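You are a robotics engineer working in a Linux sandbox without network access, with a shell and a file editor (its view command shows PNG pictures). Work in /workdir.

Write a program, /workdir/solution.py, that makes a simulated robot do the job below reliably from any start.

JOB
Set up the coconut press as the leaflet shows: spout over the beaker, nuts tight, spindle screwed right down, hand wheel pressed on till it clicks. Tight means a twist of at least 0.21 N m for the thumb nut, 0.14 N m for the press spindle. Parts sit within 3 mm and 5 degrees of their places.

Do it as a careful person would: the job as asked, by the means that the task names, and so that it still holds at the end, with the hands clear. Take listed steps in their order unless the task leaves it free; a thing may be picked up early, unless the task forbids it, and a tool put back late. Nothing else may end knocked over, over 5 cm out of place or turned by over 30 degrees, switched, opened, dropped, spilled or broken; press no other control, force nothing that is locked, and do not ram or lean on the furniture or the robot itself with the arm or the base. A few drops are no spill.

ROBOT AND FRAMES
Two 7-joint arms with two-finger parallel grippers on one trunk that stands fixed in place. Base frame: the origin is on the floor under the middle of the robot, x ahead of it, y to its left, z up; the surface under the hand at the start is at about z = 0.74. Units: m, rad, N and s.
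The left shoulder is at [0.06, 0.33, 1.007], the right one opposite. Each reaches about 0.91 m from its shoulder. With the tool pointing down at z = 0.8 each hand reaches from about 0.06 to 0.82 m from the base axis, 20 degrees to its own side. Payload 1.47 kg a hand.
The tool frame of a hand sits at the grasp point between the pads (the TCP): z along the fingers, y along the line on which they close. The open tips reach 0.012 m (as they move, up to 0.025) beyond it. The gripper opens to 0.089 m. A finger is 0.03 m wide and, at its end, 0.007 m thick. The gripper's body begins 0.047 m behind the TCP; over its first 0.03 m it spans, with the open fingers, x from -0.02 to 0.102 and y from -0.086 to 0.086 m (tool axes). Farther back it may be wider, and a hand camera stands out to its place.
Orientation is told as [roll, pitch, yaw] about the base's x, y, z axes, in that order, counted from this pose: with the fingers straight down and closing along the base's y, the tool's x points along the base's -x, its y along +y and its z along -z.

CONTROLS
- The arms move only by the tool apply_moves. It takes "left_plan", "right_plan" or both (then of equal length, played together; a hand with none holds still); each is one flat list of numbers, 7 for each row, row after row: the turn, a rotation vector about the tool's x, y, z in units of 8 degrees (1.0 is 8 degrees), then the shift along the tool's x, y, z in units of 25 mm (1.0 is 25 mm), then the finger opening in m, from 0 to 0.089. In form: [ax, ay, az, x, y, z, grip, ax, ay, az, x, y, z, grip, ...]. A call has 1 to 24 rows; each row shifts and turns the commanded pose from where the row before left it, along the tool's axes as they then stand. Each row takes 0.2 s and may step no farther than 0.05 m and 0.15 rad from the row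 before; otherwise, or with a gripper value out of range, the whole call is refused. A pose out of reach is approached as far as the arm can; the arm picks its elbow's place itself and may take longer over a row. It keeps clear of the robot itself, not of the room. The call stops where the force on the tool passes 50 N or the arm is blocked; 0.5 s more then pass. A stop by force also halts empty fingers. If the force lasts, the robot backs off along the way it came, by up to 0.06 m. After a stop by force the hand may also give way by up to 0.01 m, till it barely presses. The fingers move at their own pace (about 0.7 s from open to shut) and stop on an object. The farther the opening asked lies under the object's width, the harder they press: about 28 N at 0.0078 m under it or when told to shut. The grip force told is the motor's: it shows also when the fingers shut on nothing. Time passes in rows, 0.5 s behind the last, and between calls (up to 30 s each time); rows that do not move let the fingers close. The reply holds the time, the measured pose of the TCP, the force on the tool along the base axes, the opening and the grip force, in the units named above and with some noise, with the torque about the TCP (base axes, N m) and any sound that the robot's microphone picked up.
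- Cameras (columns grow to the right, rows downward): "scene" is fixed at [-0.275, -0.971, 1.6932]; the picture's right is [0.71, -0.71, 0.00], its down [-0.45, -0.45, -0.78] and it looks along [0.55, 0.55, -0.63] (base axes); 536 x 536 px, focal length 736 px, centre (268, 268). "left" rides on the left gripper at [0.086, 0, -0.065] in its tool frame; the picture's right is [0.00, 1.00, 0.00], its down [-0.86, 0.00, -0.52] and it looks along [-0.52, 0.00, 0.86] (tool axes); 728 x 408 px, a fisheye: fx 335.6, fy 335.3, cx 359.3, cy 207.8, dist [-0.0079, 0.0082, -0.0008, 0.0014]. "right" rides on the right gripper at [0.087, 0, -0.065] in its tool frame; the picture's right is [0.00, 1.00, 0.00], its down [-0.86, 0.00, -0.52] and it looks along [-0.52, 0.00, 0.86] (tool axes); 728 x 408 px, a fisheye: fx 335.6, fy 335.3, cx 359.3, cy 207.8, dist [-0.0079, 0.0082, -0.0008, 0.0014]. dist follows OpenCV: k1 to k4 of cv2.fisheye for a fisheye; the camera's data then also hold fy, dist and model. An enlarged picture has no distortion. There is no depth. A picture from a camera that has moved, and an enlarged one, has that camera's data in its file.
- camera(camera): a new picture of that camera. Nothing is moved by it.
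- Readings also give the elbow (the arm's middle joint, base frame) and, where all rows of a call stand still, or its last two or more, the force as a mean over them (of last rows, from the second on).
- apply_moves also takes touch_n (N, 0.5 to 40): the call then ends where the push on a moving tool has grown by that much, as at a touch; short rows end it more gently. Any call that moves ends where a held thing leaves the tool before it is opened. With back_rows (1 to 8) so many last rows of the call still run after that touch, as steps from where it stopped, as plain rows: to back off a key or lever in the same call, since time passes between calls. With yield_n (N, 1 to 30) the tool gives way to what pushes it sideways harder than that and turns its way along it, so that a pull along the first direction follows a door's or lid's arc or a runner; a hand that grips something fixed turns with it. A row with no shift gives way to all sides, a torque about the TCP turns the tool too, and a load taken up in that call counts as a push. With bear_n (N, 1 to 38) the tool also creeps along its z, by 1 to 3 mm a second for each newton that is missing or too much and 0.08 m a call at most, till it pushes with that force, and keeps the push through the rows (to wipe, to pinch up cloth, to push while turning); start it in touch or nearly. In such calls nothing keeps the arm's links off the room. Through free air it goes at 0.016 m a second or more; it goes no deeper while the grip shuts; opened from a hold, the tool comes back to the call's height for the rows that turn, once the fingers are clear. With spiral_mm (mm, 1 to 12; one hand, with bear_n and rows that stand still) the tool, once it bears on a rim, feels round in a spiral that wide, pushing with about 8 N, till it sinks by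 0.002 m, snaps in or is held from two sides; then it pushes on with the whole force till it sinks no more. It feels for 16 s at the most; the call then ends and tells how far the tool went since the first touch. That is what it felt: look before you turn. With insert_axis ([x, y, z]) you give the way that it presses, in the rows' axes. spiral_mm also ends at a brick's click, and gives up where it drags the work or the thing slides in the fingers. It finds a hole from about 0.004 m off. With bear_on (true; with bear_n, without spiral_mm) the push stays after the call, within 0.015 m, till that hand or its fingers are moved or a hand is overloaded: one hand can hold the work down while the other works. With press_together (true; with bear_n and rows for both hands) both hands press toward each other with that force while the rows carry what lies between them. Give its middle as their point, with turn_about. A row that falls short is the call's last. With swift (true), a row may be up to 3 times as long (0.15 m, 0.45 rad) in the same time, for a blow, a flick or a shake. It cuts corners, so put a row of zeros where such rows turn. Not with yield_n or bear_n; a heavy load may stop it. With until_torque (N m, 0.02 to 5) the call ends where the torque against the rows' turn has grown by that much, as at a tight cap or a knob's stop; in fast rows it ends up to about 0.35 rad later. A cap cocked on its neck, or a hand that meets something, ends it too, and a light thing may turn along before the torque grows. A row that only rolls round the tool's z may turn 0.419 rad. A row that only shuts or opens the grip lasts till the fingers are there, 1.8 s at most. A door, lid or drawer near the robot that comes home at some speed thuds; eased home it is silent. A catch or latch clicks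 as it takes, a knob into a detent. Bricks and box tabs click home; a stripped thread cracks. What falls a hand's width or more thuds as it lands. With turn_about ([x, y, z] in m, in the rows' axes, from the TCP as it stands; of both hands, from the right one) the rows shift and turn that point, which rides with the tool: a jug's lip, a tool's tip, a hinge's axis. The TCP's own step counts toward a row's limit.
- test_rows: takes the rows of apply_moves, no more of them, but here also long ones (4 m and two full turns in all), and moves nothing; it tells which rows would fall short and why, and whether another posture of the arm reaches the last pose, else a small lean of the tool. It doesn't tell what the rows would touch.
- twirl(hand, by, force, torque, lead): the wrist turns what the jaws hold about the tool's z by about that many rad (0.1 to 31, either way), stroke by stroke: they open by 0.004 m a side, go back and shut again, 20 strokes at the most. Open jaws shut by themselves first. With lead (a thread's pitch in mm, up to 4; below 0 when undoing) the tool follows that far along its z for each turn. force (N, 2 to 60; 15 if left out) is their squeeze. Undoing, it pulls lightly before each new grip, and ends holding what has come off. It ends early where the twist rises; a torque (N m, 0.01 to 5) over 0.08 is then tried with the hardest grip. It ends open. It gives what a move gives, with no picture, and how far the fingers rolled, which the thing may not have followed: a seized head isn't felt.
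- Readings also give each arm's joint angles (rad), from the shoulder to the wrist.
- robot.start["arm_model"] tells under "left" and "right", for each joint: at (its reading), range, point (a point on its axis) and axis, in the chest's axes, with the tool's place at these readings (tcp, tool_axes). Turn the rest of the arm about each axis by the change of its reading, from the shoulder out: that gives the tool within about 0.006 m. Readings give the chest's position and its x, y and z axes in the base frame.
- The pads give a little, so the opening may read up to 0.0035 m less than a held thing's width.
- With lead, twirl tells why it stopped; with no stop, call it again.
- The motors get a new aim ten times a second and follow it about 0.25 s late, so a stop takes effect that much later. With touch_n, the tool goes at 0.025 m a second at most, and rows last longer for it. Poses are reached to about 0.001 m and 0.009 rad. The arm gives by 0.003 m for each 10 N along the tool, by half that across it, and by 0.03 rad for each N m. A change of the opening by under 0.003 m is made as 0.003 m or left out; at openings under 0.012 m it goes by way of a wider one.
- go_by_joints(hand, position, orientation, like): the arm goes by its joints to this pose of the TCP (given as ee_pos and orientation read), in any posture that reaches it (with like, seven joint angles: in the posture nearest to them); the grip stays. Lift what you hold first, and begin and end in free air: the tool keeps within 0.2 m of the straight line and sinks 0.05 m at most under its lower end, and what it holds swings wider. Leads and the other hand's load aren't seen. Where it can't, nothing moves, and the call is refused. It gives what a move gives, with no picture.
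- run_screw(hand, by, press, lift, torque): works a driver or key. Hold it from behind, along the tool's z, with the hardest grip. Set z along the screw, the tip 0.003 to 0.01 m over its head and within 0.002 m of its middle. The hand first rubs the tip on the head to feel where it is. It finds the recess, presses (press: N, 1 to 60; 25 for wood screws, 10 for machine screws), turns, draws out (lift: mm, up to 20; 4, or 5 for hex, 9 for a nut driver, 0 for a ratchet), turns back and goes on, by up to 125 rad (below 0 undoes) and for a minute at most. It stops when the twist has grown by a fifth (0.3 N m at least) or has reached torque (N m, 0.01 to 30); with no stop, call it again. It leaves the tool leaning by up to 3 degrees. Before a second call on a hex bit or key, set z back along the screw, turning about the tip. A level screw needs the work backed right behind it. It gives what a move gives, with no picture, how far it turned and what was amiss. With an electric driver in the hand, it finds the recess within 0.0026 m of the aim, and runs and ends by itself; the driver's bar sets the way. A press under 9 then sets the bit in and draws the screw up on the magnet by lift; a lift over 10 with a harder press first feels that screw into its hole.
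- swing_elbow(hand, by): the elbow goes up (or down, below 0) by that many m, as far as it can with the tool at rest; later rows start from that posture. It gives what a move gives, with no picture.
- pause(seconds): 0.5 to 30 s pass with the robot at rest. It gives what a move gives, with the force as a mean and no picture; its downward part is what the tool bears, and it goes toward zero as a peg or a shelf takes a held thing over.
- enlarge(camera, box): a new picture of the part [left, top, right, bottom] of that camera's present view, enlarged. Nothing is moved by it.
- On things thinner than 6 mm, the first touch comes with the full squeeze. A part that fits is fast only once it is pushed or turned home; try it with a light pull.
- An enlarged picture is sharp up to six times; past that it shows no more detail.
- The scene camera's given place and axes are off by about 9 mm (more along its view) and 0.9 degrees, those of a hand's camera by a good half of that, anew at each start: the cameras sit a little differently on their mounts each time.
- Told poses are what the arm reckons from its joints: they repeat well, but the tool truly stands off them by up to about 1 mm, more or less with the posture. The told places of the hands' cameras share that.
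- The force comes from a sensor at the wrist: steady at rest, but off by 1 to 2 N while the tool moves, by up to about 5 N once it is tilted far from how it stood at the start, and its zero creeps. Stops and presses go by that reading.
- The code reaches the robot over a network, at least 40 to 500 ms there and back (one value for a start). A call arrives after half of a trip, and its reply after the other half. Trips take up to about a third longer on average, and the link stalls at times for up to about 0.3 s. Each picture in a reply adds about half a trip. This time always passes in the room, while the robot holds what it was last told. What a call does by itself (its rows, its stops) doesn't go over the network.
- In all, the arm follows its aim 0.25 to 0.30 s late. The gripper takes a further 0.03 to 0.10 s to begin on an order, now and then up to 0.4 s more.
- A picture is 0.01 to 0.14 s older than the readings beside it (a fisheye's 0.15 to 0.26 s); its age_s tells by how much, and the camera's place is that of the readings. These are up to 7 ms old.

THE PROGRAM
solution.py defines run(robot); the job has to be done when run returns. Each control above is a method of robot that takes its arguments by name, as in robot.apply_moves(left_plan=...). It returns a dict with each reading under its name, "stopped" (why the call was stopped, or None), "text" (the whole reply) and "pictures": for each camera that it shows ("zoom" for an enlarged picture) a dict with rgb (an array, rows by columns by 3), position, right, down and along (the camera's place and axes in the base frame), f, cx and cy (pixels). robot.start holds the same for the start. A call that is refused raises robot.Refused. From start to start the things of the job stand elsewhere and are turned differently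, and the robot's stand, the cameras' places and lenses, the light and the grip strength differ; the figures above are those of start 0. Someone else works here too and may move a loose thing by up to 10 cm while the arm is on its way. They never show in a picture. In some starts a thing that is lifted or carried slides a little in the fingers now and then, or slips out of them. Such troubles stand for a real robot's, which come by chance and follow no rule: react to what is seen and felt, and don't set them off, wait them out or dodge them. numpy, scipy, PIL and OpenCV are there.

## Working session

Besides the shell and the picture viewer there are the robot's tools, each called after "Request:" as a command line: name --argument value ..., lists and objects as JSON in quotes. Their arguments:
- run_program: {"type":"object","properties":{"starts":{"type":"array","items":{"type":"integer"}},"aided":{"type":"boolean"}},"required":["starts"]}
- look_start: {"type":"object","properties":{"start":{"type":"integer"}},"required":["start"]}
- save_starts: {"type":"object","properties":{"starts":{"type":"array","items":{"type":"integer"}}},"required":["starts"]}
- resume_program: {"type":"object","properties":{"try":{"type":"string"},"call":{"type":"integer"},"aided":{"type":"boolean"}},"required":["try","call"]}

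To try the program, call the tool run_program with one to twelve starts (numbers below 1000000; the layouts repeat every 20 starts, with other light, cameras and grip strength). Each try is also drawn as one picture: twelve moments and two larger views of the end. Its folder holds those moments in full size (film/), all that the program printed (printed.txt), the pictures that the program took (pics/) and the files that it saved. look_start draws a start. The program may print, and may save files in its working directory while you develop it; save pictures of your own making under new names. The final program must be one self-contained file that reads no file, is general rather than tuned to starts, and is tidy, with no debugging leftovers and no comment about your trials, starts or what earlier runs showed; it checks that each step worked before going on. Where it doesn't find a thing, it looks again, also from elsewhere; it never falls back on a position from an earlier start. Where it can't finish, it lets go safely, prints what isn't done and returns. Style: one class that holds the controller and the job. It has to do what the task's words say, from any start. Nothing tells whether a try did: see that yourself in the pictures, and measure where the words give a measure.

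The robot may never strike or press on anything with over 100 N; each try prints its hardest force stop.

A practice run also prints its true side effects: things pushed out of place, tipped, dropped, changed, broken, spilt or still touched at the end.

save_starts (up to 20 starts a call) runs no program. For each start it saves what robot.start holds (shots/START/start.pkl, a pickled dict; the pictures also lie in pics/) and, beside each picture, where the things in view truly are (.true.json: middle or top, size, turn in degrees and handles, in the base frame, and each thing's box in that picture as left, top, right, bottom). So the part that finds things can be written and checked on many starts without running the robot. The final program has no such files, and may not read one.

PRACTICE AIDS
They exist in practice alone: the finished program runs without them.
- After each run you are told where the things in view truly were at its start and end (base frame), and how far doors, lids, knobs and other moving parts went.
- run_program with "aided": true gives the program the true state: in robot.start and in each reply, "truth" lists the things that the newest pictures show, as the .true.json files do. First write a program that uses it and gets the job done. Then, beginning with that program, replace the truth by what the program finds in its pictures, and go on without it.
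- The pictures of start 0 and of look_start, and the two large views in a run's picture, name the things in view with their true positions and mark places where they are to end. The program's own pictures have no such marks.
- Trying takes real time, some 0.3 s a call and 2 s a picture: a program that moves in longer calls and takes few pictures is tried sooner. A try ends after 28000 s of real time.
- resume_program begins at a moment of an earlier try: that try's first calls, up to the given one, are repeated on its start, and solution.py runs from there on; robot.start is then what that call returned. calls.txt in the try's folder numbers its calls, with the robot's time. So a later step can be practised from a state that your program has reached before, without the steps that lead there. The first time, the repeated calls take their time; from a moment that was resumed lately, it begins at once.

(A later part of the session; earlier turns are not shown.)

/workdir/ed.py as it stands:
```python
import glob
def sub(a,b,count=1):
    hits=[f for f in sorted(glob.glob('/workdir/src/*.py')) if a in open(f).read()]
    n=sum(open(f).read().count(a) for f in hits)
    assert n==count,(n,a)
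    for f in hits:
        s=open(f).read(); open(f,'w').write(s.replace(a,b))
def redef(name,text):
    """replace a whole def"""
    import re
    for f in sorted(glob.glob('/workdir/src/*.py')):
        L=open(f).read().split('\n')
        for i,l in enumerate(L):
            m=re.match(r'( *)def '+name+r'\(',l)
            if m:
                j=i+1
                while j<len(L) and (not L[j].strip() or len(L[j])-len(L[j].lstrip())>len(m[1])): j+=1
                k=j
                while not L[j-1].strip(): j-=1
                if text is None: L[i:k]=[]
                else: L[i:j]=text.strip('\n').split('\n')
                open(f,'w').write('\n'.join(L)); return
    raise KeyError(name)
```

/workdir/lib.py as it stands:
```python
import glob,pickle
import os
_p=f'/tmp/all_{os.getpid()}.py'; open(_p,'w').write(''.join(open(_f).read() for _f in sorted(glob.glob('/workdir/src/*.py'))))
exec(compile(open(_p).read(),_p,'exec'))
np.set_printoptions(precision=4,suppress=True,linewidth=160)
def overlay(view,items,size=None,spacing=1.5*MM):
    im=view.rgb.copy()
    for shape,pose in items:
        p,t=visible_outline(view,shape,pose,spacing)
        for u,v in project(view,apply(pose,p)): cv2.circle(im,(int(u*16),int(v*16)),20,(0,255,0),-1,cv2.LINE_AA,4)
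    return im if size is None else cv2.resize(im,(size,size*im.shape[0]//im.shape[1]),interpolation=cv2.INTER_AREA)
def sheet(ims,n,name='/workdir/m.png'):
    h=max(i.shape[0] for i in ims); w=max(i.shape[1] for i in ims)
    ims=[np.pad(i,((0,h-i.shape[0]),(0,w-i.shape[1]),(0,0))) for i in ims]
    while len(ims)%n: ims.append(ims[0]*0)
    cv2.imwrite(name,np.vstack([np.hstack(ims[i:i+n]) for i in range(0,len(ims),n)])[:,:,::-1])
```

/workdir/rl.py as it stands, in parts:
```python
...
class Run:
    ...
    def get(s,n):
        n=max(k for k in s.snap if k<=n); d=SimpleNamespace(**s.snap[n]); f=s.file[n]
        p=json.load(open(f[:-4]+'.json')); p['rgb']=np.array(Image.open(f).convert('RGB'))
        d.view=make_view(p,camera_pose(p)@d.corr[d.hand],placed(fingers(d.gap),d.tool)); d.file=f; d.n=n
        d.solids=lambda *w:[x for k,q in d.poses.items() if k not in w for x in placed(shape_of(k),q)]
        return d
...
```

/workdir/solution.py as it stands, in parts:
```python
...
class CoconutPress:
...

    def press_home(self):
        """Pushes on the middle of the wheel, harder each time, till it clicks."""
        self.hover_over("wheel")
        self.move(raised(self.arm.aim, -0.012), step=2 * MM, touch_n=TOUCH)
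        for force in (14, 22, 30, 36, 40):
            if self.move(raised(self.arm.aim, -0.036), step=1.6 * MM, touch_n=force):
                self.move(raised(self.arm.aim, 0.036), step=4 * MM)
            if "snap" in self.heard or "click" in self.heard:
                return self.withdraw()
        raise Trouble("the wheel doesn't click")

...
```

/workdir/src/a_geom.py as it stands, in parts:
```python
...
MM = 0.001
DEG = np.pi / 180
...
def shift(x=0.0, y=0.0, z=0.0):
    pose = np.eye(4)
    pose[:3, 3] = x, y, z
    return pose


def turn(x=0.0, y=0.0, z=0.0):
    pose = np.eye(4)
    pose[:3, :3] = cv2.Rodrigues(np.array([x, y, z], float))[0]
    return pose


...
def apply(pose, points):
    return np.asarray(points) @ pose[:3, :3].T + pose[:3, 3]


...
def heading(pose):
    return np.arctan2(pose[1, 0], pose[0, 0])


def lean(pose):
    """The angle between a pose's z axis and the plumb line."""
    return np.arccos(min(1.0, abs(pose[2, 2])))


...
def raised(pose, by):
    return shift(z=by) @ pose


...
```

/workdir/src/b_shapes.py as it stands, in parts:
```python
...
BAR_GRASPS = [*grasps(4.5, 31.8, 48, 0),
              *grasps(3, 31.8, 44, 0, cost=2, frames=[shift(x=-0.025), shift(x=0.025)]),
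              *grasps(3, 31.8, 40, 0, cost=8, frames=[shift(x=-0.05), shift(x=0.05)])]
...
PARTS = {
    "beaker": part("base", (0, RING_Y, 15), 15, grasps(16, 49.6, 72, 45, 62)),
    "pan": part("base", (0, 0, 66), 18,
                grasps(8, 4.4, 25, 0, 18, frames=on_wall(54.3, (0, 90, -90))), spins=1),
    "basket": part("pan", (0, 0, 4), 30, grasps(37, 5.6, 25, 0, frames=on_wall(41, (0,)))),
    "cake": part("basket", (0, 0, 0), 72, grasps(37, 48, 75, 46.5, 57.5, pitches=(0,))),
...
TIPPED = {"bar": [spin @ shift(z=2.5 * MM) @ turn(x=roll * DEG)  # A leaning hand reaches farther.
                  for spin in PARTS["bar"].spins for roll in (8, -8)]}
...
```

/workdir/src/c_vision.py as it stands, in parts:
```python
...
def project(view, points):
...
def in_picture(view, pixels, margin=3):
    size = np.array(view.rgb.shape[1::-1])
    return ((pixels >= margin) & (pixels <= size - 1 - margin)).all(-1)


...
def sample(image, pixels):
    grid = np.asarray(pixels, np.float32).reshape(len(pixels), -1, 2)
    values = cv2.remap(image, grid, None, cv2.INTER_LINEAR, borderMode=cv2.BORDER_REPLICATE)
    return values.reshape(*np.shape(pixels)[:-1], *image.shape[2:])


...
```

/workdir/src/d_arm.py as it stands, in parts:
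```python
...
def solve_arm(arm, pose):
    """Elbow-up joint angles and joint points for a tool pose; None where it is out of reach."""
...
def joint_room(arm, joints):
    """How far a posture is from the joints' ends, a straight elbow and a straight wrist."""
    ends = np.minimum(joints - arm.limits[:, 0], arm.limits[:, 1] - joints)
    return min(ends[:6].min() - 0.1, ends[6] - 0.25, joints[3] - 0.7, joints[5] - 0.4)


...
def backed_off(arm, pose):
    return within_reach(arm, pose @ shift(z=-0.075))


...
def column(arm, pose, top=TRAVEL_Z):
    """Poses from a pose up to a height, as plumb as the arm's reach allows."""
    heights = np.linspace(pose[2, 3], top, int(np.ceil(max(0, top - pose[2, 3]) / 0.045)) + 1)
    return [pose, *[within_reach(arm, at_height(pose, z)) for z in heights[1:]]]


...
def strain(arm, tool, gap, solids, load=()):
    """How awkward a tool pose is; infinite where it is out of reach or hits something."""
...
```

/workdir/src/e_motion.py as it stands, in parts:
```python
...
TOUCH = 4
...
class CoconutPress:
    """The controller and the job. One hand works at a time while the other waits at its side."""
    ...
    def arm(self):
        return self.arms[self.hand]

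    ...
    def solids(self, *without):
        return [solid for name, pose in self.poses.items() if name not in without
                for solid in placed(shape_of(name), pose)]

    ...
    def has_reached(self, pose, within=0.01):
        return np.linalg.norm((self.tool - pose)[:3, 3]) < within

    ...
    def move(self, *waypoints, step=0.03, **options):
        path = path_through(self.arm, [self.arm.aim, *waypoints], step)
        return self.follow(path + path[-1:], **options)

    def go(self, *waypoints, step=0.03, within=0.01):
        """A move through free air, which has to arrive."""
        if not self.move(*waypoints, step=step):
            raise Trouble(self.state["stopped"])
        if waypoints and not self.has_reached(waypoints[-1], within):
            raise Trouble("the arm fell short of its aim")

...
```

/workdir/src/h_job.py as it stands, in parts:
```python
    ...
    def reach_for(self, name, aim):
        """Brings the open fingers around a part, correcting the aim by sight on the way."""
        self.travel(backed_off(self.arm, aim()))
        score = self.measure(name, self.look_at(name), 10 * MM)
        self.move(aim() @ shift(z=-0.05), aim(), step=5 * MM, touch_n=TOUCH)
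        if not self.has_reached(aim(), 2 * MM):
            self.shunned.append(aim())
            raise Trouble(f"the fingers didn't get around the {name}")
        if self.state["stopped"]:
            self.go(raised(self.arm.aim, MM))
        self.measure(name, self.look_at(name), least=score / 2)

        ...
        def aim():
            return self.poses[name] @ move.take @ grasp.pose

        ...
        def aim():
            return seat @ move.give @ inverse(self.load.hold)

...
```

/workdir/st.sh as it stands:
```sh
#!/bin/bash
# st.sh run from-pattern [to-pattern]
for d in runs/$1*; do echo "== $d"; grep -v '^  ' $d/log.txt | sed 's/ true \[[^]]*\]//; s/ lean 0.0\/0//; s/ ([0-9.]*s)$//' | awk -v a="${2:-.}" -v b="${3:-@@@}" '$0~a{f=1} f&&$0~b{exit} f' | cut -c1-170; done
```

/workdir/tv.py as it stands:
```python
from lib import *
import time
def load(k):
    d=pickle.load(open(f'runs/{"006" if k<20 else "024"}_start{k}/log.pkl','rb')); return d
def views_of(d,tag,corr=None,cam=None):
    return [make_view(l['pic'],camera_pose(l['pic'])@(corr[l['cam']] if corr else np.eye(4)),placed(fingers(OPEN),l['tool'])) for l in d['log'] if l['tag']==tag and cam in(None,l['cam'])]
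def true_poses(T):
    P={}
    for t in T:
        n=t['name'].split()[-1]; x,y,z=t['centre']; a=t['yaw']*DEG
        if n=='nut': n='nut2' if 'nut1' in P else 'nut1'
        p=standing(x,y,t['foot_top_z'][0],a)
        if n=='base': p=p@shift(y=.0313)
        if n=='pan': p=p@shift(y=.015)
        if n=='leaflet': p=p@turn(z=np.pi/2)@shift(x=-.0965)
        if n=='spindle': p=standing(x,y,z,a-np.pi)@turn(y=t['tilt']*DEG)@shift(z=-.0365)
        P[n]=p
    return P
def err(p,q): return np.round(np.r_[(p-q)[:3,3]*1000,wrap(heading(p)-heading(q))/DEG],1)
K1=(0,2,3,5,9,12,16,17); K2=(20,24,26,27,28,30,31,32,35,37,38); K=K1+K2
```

```bash
cd /workdir && sed -n '/screw spindle/,/look_around/p' runs/048_start236/log.txt | head -16 | cut -c1-330; ./st.sh 048_start236 "measure_hold spindle" "place wheel" | cut -c1-160
cat > tp5.py <<'E'
from tv import *
s0=pickle.load(open('shots/1/start.pkl','rb')); j=CoconutPress(SimpleNamespace(start=s0))
j.poses=pickle.load(open('/tmp/lay195.pkl','rb')); arm=j.arms['right']; p=j.poses['bar']; print(j.poses['leaflet'][:2,3],heading(j.poses['leaflet'])/DEG)
for g in BAR_GRASPS[:3]+BAR_GRASPS[7:9]:
  for s in PARTS['bar'].spins+TIPPED['bar']:
    t=p@s@g.pose; r=solve_arm(arm,t); print(round(lean(s)/DEG),r and round(joint_room(arm,r[0]),2),[round(strain(arm,q,g.opening,j.solids('bar')),1) for q in [t,t@shift(z=-.035),*column(arm,backed_off(arm,t))]])
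E
python tp5.py 2>&1 | sed 's/np.float64//g' | head -20
```

```text
#551 t1140/1240 > screw spindle
#551 < plan_strokes spindle left pitch 0 angle 4.7 (2.6s)
  #552 t1145 apply r  p [616.5 -22.  330.5] o [0.002, -0.956, 1.628] F [0.0, 0.1, -0.5] M [0.06, 0.0, 0.01] g 42.4 0.0 J [-0.1  0.4  0.4  1.5  0.9  1.2  1.4] 
  #553 t1150 apply r  p [ 361.  -520.6  330.2] o [0.002, 0.0, 2.583] F [0.3, -0.1, -0.2] M [0.01, 0.03, 0.0] g 42.4 0.2 J [-0.5 -0.4 -0.1  2.1 -0.   1.4  0. ] 
  #554 t1151 go_by r  p [ 359.7 -520.   330.3] o [0.002, 0.0, 2.582] F [0.2, 0.0, -0.1] M [-0.01, 0.02, 0.0] g 42.4 0.1 J [-0.5 -0.4 -0.   2.2 -0.   1.4  0. ] 
  #555 t1152 apply l  p [360.1 520.  330.2] o [0.0, -0.002, -2.574] F [-0.5, -0.6, 0.7] M [0.06, -0.06, 0.04] g 44.4 0.1 J [-0.5 -0.4 -0.   2.1 -0.   1.4  0. ] 
  #556 t1158 apply l  p [612.2  54.9 329.7] o [-0.002, 0.0, -1.251] F [-0.6, -0.3, 0.2] M [0.01, -0.07, 0.04] g 44.4 0.1 J [ 0.1  0.6  0.6  1.  -0.3  1.6  2.5] 
  #557 t1159 apply l  p [611.6  55.9 321.2] o [-0.002, -0.002, -1.243] F [-0.2, -0.3, 0.1] M [0.03, -0.01, 0.03] g 44.4 0.1 J [ 0.1  0.6  0.6  1.  -0.3  1.6  2.5] 
  #559 enlarge {'camera': 'left', 'box': [281, 95, 461, 275]}
#559 < measure spindle 0.65 at [611.5  52.8 176.5] lean 0.0 (0.4s)
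  #560 t1165 apply l {'touch_n': 4} p [612.4  54.  246.7] o [-0.002, -0.002, -1.243] F [-0.3, -0.2, 0.7] M [0.0, -0.03, 0.04] g 44.4 0.0 J [ 0.1  0.6  0.6  1.3 -0.3  1.4  2.5] 
#560 !! screw the fingers didn't get around the spindle
#560 t1165/1259 > free_hand 
  #561 t1168 apply l  p [611.8  53.3 320.8] o [-0.002, -0.002, -1.243] F [-0.2, 0.0, 0.1] M [-0.03, -0.03, 0.04] g 44.4 0.1 J [ 0.1  0.6  0.6  1.  -0.3  1.6  2.5] 
  #562 t1169 apply l  p [611.8  53.5 330.5] o [-0.002, -0.002, -1.243] F [0.3, -0.1, 0.1] M [-0.02, 0.04, 0.04] g 44.4 0.0 J [ 0.2  0.6  0.6  0.9 -0.3  1.6  2.5] 
  #563 t1174 apply l  p [359.7 520.3 329.9] o [-0.003, 0.002, -2.581] F [-0.3, 0.2, 0.7] M [-0.05, -0.04, 0.04] g 44.4 0.1 J [-0.6 -0.4  0.   2.2  0.   1.4 -0. ] 
== runs/048_start236
#542 < measure_hold spindle 0.29 slid [-0.1 -0.2 -0.8] [ 0.   0.  -0.2] at [612.1  53.6 205.5] lean 0.4
#542 < measure bar 0.81 at [612.2  54.8 161.9] lean 0.0
#545 < measure_hold spindle 0.32 slid [-0.1 -0.5 -1. ] [ 0.   0.  -0.2] at [612.5  53.5 193.6] lean 0.2
#545 < measure bar 0.82 at [612.6  54.  162.4] lean 0.0
#547 < sink 0.4
#551 < is_seated spindle True off [0.  2.1 0. ] ['0.35 z176.5 l0.0', '0.43 z177.5 l1.1'] at [612.2  55.5 176.5] lean 0.0
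#551 t1140/1240 > screw spindle
#551 < plan_strokes spindle left pitch 0 angle 4.7
#559 < measure spindle 0.65 at [611.5  52.8 176.5] lean 0.0
#560 !! screw the fingers didn't get around the spindle
#560 t1165/1259 > free_hand 
#564 t1175/1264 > look_around spindle
#593 < look_around at [613.1  53.8   0. ] lean 0.0
#593 t1217/1296 > place spindle
#602 < is_seated spindle True off [ 0.4 -0.2 -1.4] ['0.57 z175.1 l0.0', '0.61 z175.6 l0.4'] at [612.6  53.2 175.1] lean 0.0
#602 t1237/1310 > screw spindle
#602 < plan_strokes spindle left pitch 0 angle 4.7
#611 < measure spindle 0.69 at [611.7  52.3 175.1] lean 0.0
#614 < measure spindle 0.55 at [612.   51.8 175.1] lean 0.0
#655 < tighten True
#659 < is_seated spindle True off [ -0.8  -0.6 -20.2] ['0.58 z156.3 l0.0', '0.62 z154.9 l0.2'] at [611.3  52.8 156.3] lean 0.0
[0.688 0.008] -1.0
0 0.03 [inf, inf, (1.5), (0.8), (0.8), (0.8), (0.8), (0.8)]
0 0.03 [(1.1), (1.2), (0.7), (0.7), (0.7), (0.7), (0.7), (0.7)]
8 None [inf, inf, (0.9), (0.9), (1.0), (1.1), (1.1), (1.2)]
8 0.46 [inf, inf, (0.4), (0.3), (0.3), (0.4), (0.6), (0.6)]
8 0.46 [(0.3), (0.3), (0.3), (0.3), (0.3), (0.4), (0.6), (0.6)]
8 None [inf, inf, (0.9), (0.9), (1.0), (1.0), (1.1), (1.2)]
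0 None [inf, inf, (0.8), (0.8), (0.8), (0.9), (0.9), (0.9)]
0 0.15 [inf, inf, inf, inf, (0.9), (0.7), (0.7), (0.7)]
8 None [inf, inf, (1.0), (1.0), (1.1), (1.2), (6.4), (6.5)]
8 0.34 [inf, (1.1), (0.4), (0.4), (0.5), (0.7), (0.7), (0.7)]
8 0.42 [(1.7), (1.8), (1.8), (0.5), (0.3), (0.3), (0.4), (0.6)]
8 None [inf, inf, inf, (1.2), (0.9), (1.0), (1.0), (1.1)]
0 0.15 [inf, inf, inf, inf, (0.9), (0.7), (0.7), (0.7)]
0 None [inf, inf, (0.8), (0.8), (0.8), (0.8), (0.8), (0.9)]
8 None [inf, inf, inf, (1.2), (0.9), (1.0), (1.0), (1.1)]
8 0.42 [inf, inf, (1.8), (0.5), (0.3), (0.3), (0.4), (0.6)]
8 0.34 [(0.3), (0.3), (0.3), (0.4), (0.5), (0.7), (0.7), (0.6)]
8 None [inf, inf, (1.0), (1.0), (1.1), (1.2), (6.3), (6.5)]
0 -0.08 [inf, inf, (1.3), (0.8), (0.8), (0.8), (0.8), (0.8)]
```

```bash
cd /workdir && python - <<'E'
from ed import *
sub('''        self.move(aim() @ shift(z=-0.05), aim(), step=5 * MM, touch_n=TOUCH)
        if not self.has_reached(aim(), 2 * MM):
''','''        touched = not self.move(aim() @ shift(z=-0.05), aim(), step=5 * MM, touch_n=TOUCH)
        if not self.has_reached(aim(), (2 if touched else 3.5) * MM):
''')
sub('''        if self.state["stopped"]:
            self.go(raised(self.arm.aim, MM))''','''        if touched:
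            self.go(raised(self.arm.aim, MM))''')
E
ls *.png | head -30
cat > lf.py <<'E'
from rl import *
best=None
for name in ('048_start240','048_start242','048_start233','048_start232'):
    R=Run(name); ks=sorted(R.snap); L=R.snap[ks[20]]['poses']['leaflet']@turn(y=30*DEG)
    u,v=np.meshgrid(np.linspace(.215,-.215,1290),np.linspace(.31,0,930)); P=apply(L,np.stack([0*u,u,v],-1).reshape(-1,3))
    for k in ks:
        if 'zoom' in R.file[k]: continue
        R.snap[k]['corr']=R.snap[ks[20]]['corr']; d=R.get(k); px=project(d.view,P); q=in_picture(d.view,px).mean()**4*cv2.contourArea(cv2.convexHull(np.float32(px[::997])))
        if best is None or q>best[0]: best=q,sample(d.view.rgb,px.reshape(930,1290,2))
sheet([best[1]],1)
E
python lf.py
```

```text
m.png
m2.png
```

View /workdir/m.png

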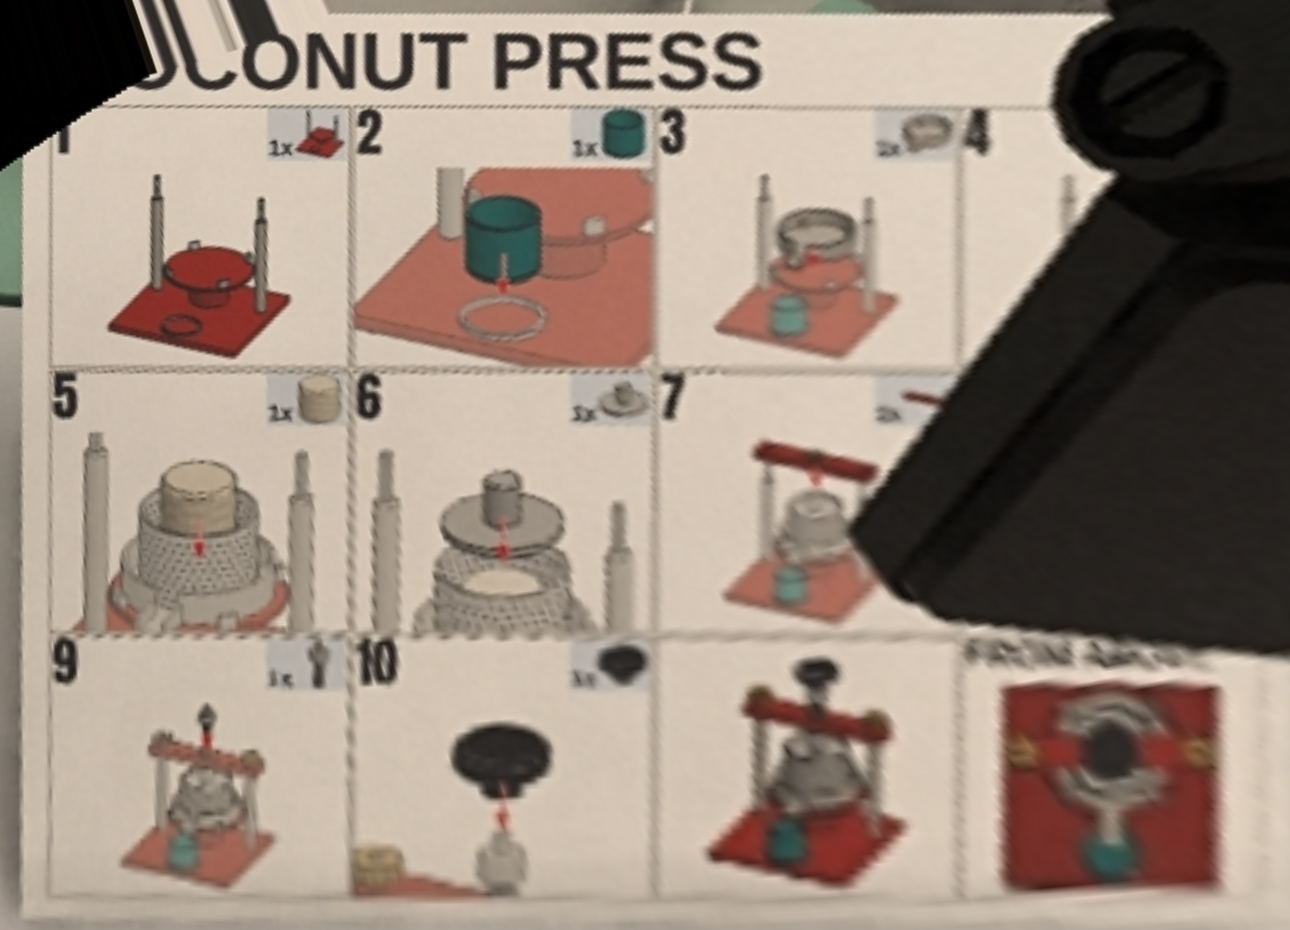

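```bash
cd /workdir && cat src/*.py > solution.py && python -m py_compile solution.py && wc solution.py && awk 'length>100{print "long",FNR}' solution.py; grep -n "open(\|truth\|pickle\|print(\|#" solution.py | grep -v -- "-----"; 
python - <<'E'
import ast,re,collections
src=open('/workdir/solution.py').read(); T=ast.parse(src)
words=collections.Counter(re.findall(r'\w+',src))
names=[n.name for n in ast.walk(T) if isinstance(n,(ast.FunctionDef,ast.ClassDef))]+[n.id for n in ast.walk(T) if isinstance(n,ast.Name) and isinstance(n.ctx,ast.Store)]
print('used once:',sorted({n for n in names if words[n]==1}))
for f in ast.walk(T):
    if isinstance(f,ast.FunctionDef):
        st={n.id for n in ast.walk(f) if isinstance(n,ast.Name) and isinstance(n.ctx,ast.Store)}|{a.arg for a in f.args.args}
        ld={n.id for n in ast.walk(f) if isinstance(n,ast.Name) and isinstance(n.ctx,ast.Load)}
        if st-ld-{'_'}: print('unused',f.name,st-ld-{'_'})
L=src.split('\n')
for i,l in enumerate(L):
    if '-----' in l: print(i+1,[bool(x.strip()) for x in L[i-3:i+3]],l.strip()[-30:])
E
sed -n 300,304p runs/048_start241/calls.txt | cut -c1-300; grep -B4 "< tighten" runs/048_start241/log.txt | cut -c1-200 | head -20
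```

```text
 1895 10611 89863 solution.py
266:# The base's frame lies on the table under the press's axis: x runs through the posts and the
267:# beaker's ring is on -y. Every other part has its frame in the middle of its underside.
270:LYING = 81  # The tilt of the spindle when it lies on its head and its tip.
397:TIPPED = {"bar": [spin @ shift(z=2.5 * MM) @ turn(x=roll * DEG)  # A leaning hand reaches farther.
1106:SURVEYS = ((0.5, 1.15), (0.4, 1.0), (0.58, 0.9), (0.46, 0.7))  # x, least score over that of chance
1110:LEEWAY = {"cake": 2 * MM, "nut": 5 * MM, "spindle": 5 * MM}  # A thread centres its part itself.
1624:        caught = self.is_holding() or name == "cake"  # The soft cake reads true only once lifted.
1854:                print(f"Trouble with the survey: {trouble}.")
1875:                print(f"Trouble with the {name}: {trouble}.")
1883:            print("The press is set up.")
1886:            print(f"Stopped: {reason}. Not done: {missing}.")
1891:            print(f"The {self.hand} hand could not be brought clear: {trouble}.")
used once: ['__init__']
22 [True, False, False, True, False, True] ------------------------ poses
93 [True, False, False, True, False, True] ----------------------- solids
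265 [True, False, False, True, True, True] ------------ the press's parts
409 [True, True, False, True, False, True] --------------------- pictures
693 [True, False, False, True, False, True] ---------------- finding parts
953 [True, True, False, True, False, True] --------------------- the arms
1104 [True, False, False, True, False, True] ---------------------- the job
1143 [True, True, False, True, False, True] ----------------------- moving
1284 [True, True, False, True, False, True] ----------------------- seeing
1502 [True, True, False, True, False, True] --------------------- planning
1596 [True, True, False, True, False, True] ---------- picking and placing
1769 [True, True, False, True, False, True] --------------------- screwing
1844 [True, True, False, True, False, True] ---------------------- the job
300 547.3 s apply_moves
301 548.2 s apply_moves
302 549.2 s apply_moves
303 550.2 s apply_moves
304 551.2 s apply_moves
  #305 t552 apply r  p [537.  -44.5 207.8] o [-0.004, -0.001, -0.321] F [-0.1, -0.8, 0.0] M [-0.05, 0.01, 0.17] g 29.6 27.4 J [-0.   0.4  0.7  1.7 -0.3  1.2 -2.1] 
  #306 t553 apply r  p [536.9 -44.5 207.8] o [-0.002, -0.002, -0.4] F [0.0, -0.4, -0.2] M [-0.03, 0.01, 0.07] g 29.2 27.2 J [-0.   0.4  0.7  1.7 -0.2  1.2 -2. ] 
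  #307 t554 apply r  p [536.7 -44.5 207.8] o [-0.002, 0.0, -0.472] F [-0.2, -0.3, 0.1] M [-0.03, -0.04, 0.38] g 28.8 28.2 J [-0.   0.4  0.6  1.7 -0.2  1.2 -2. ] 
  #308 t555 apply r  p [536.7 -44.4 207.8] o [-0.002, 0.0, -0.546] F [1.1, 0.9, -0.2] M [-0.02, -0.02, 0.46] g 29.2 28.1 J [-0.   0.4  0.6  1.7 -0.2  1.2 -1.9] 
#308 < tighten True (0.0s)
--
  #394 t720 apply r  p [520.4 118.3 207.8] o [0.002, -0.002, -0.087] F [2.4, 2.5, -0.4] M [-0.01, 0.01, 0.19] g 29.2 27.8 J [ 0.2  0.9  1.1  1.2 -0.8  1.5 -1.9] 
  #395 t720 apply r  p [520.2 118.3 207.8] o [0.002, -0.002, -0.164] F [0.3, -0.2, -0.2] M [0.02, -0.03, 0.29] g 28.8 28.2 J [ 0.2  0.9  1.1  1.2 -0.7  1.5 -1.9] 
  #396 t722 apply r  p [520.  118.3 207.8] o [0.002, -0.002, -0.241] F [0.5, 0.7, -0.3] M [-0.08, 0.05, 0.36] g 29.2 28.0 J [ 0.2  0.9  1.   1.2 -0.7  1.5 -1.8] 
  #397 t722 apply r  p [519.7 118.4 207.7] o [0.0, -0.002, -0.314] F [0.4, 0.6, -0.2] M [0.13, -0.1, 0.39] g 29.2 27.5 J [ 0.2  0.9  1.   1.2 -0.7  1.5 -1.7] 
#397 < tighten True (0.0s)
--
  #487 t905 apply l  p [528.2  35.8 225.8] o [0.005, -0.002, -1.422] F [2.8, -0.8, -0.1] M [-0.11, -0.12, 0.14] g 26.0 28.4 J [ 0.7  0.3 -0.2  1.7  0.1  1.2  2.2] 
  #488 t906 apply l  p [528.1  35.9 225.7] o [0.005, -0.002, -1.499] F [3.6, -1.2, -0.1] M [0.08, 0.02, 0.17] g 26.0 27.5 J [ 0.7  0.3 -0.2  1.7  0.1  1.2  2.2] 
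  #489 t907 apply l  p [528.1  35.9 225.7] o [0.005, -0.002, -1.576] F [3.1, -1.3, 0.0] M [0.06, 0.0, 0.22] g 26.0 28.5 J [ 0.7  0.3 -0.2  1.7  0.1  1.2  2.1] 
  #490 t908 apply l  p [528.   35.9 225.6] o [0.005, -0.002, -1.658] F [3.7, -1.8, -1.8] M [0.01, 0.04, 0.24] g 26.0 28.2 J [ 0.7  0.3 -0.2  1.7  0.1  1.2  2. ] 
#490 < tighten True (0.0s)
```

```bash
cd /workdir && sed -i '1i\\' src/c_vision.py && sed -i '1i\\' src/d_arm.py && python - <<'E'
from ed import *
sub('''SURVEYS = ((0.5, 1.15), (0.4, 1.0), (0.58, 0.9), (0.46, 0.7))  # x, least score over that of chance
''','''# For each survey: the x of its line, and the score asked of a find, in multiples of chance.
SURVEYS = ((0.5, 1.15), (0.4, 1.0), (0.58, 0.9), (0.46, 0.7))
''')
sub('''TIPPED = {"bar": [spin @ shift(z=2.5 * MM) @ turn(x=roll * DEG)  # A leaning hand reaches farther.
''','''# A leaning hand reaches farther, so the bar may be taken as if it were tipped a little.
TIPPED = {"bar": [spin @ shift(z=2.5 * MM) @ turn(x=roll * DEG)
''')
import re,glob,numpy as np
T={'nut':[],'spindle':[]}; snaps=n=0
for f in sorted(glob.glob('runs/04[0168]_*/log.txt')):
    L=open(f).read().split('\n'); cur=None
    if not any('press_home' in l for l in L): continue
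    n+=1; snaps+=any('snap' in l or 'click' in l for l in L[[i for i,l in enumerate(L) if 'press_home' in l][-1]:]); assert not any('crack' in l for l in L)
    for i,l in enumerate(L):
        if '> screw' in l: cur=l.split()[-1]
        if '< tighten True' in l: T[cur].append(max(float(re.search(r'M \[[^,]*,[^,]*,([^\]]*)\]',x)[1]) for x in L[i-3:i] if ' M [' in x))
for k,v in T.items(): print(k,len(v),np.percentile(v,[0,5,50,95,100]))
print('snaps',snaps,'of',n)
E
cat src/*.py > solution.py && python -m py_compile solution.py && awk 'length>100{print "long",FNR}' solution.py; cp solution.py final_v1.py
```

```text
nut 76 [0.35 0.37 0.43 0.48 0.51]
spindle 38 [0.21  0.21  0.24  0.263 0.3  ]
snaps 38 of 38
```

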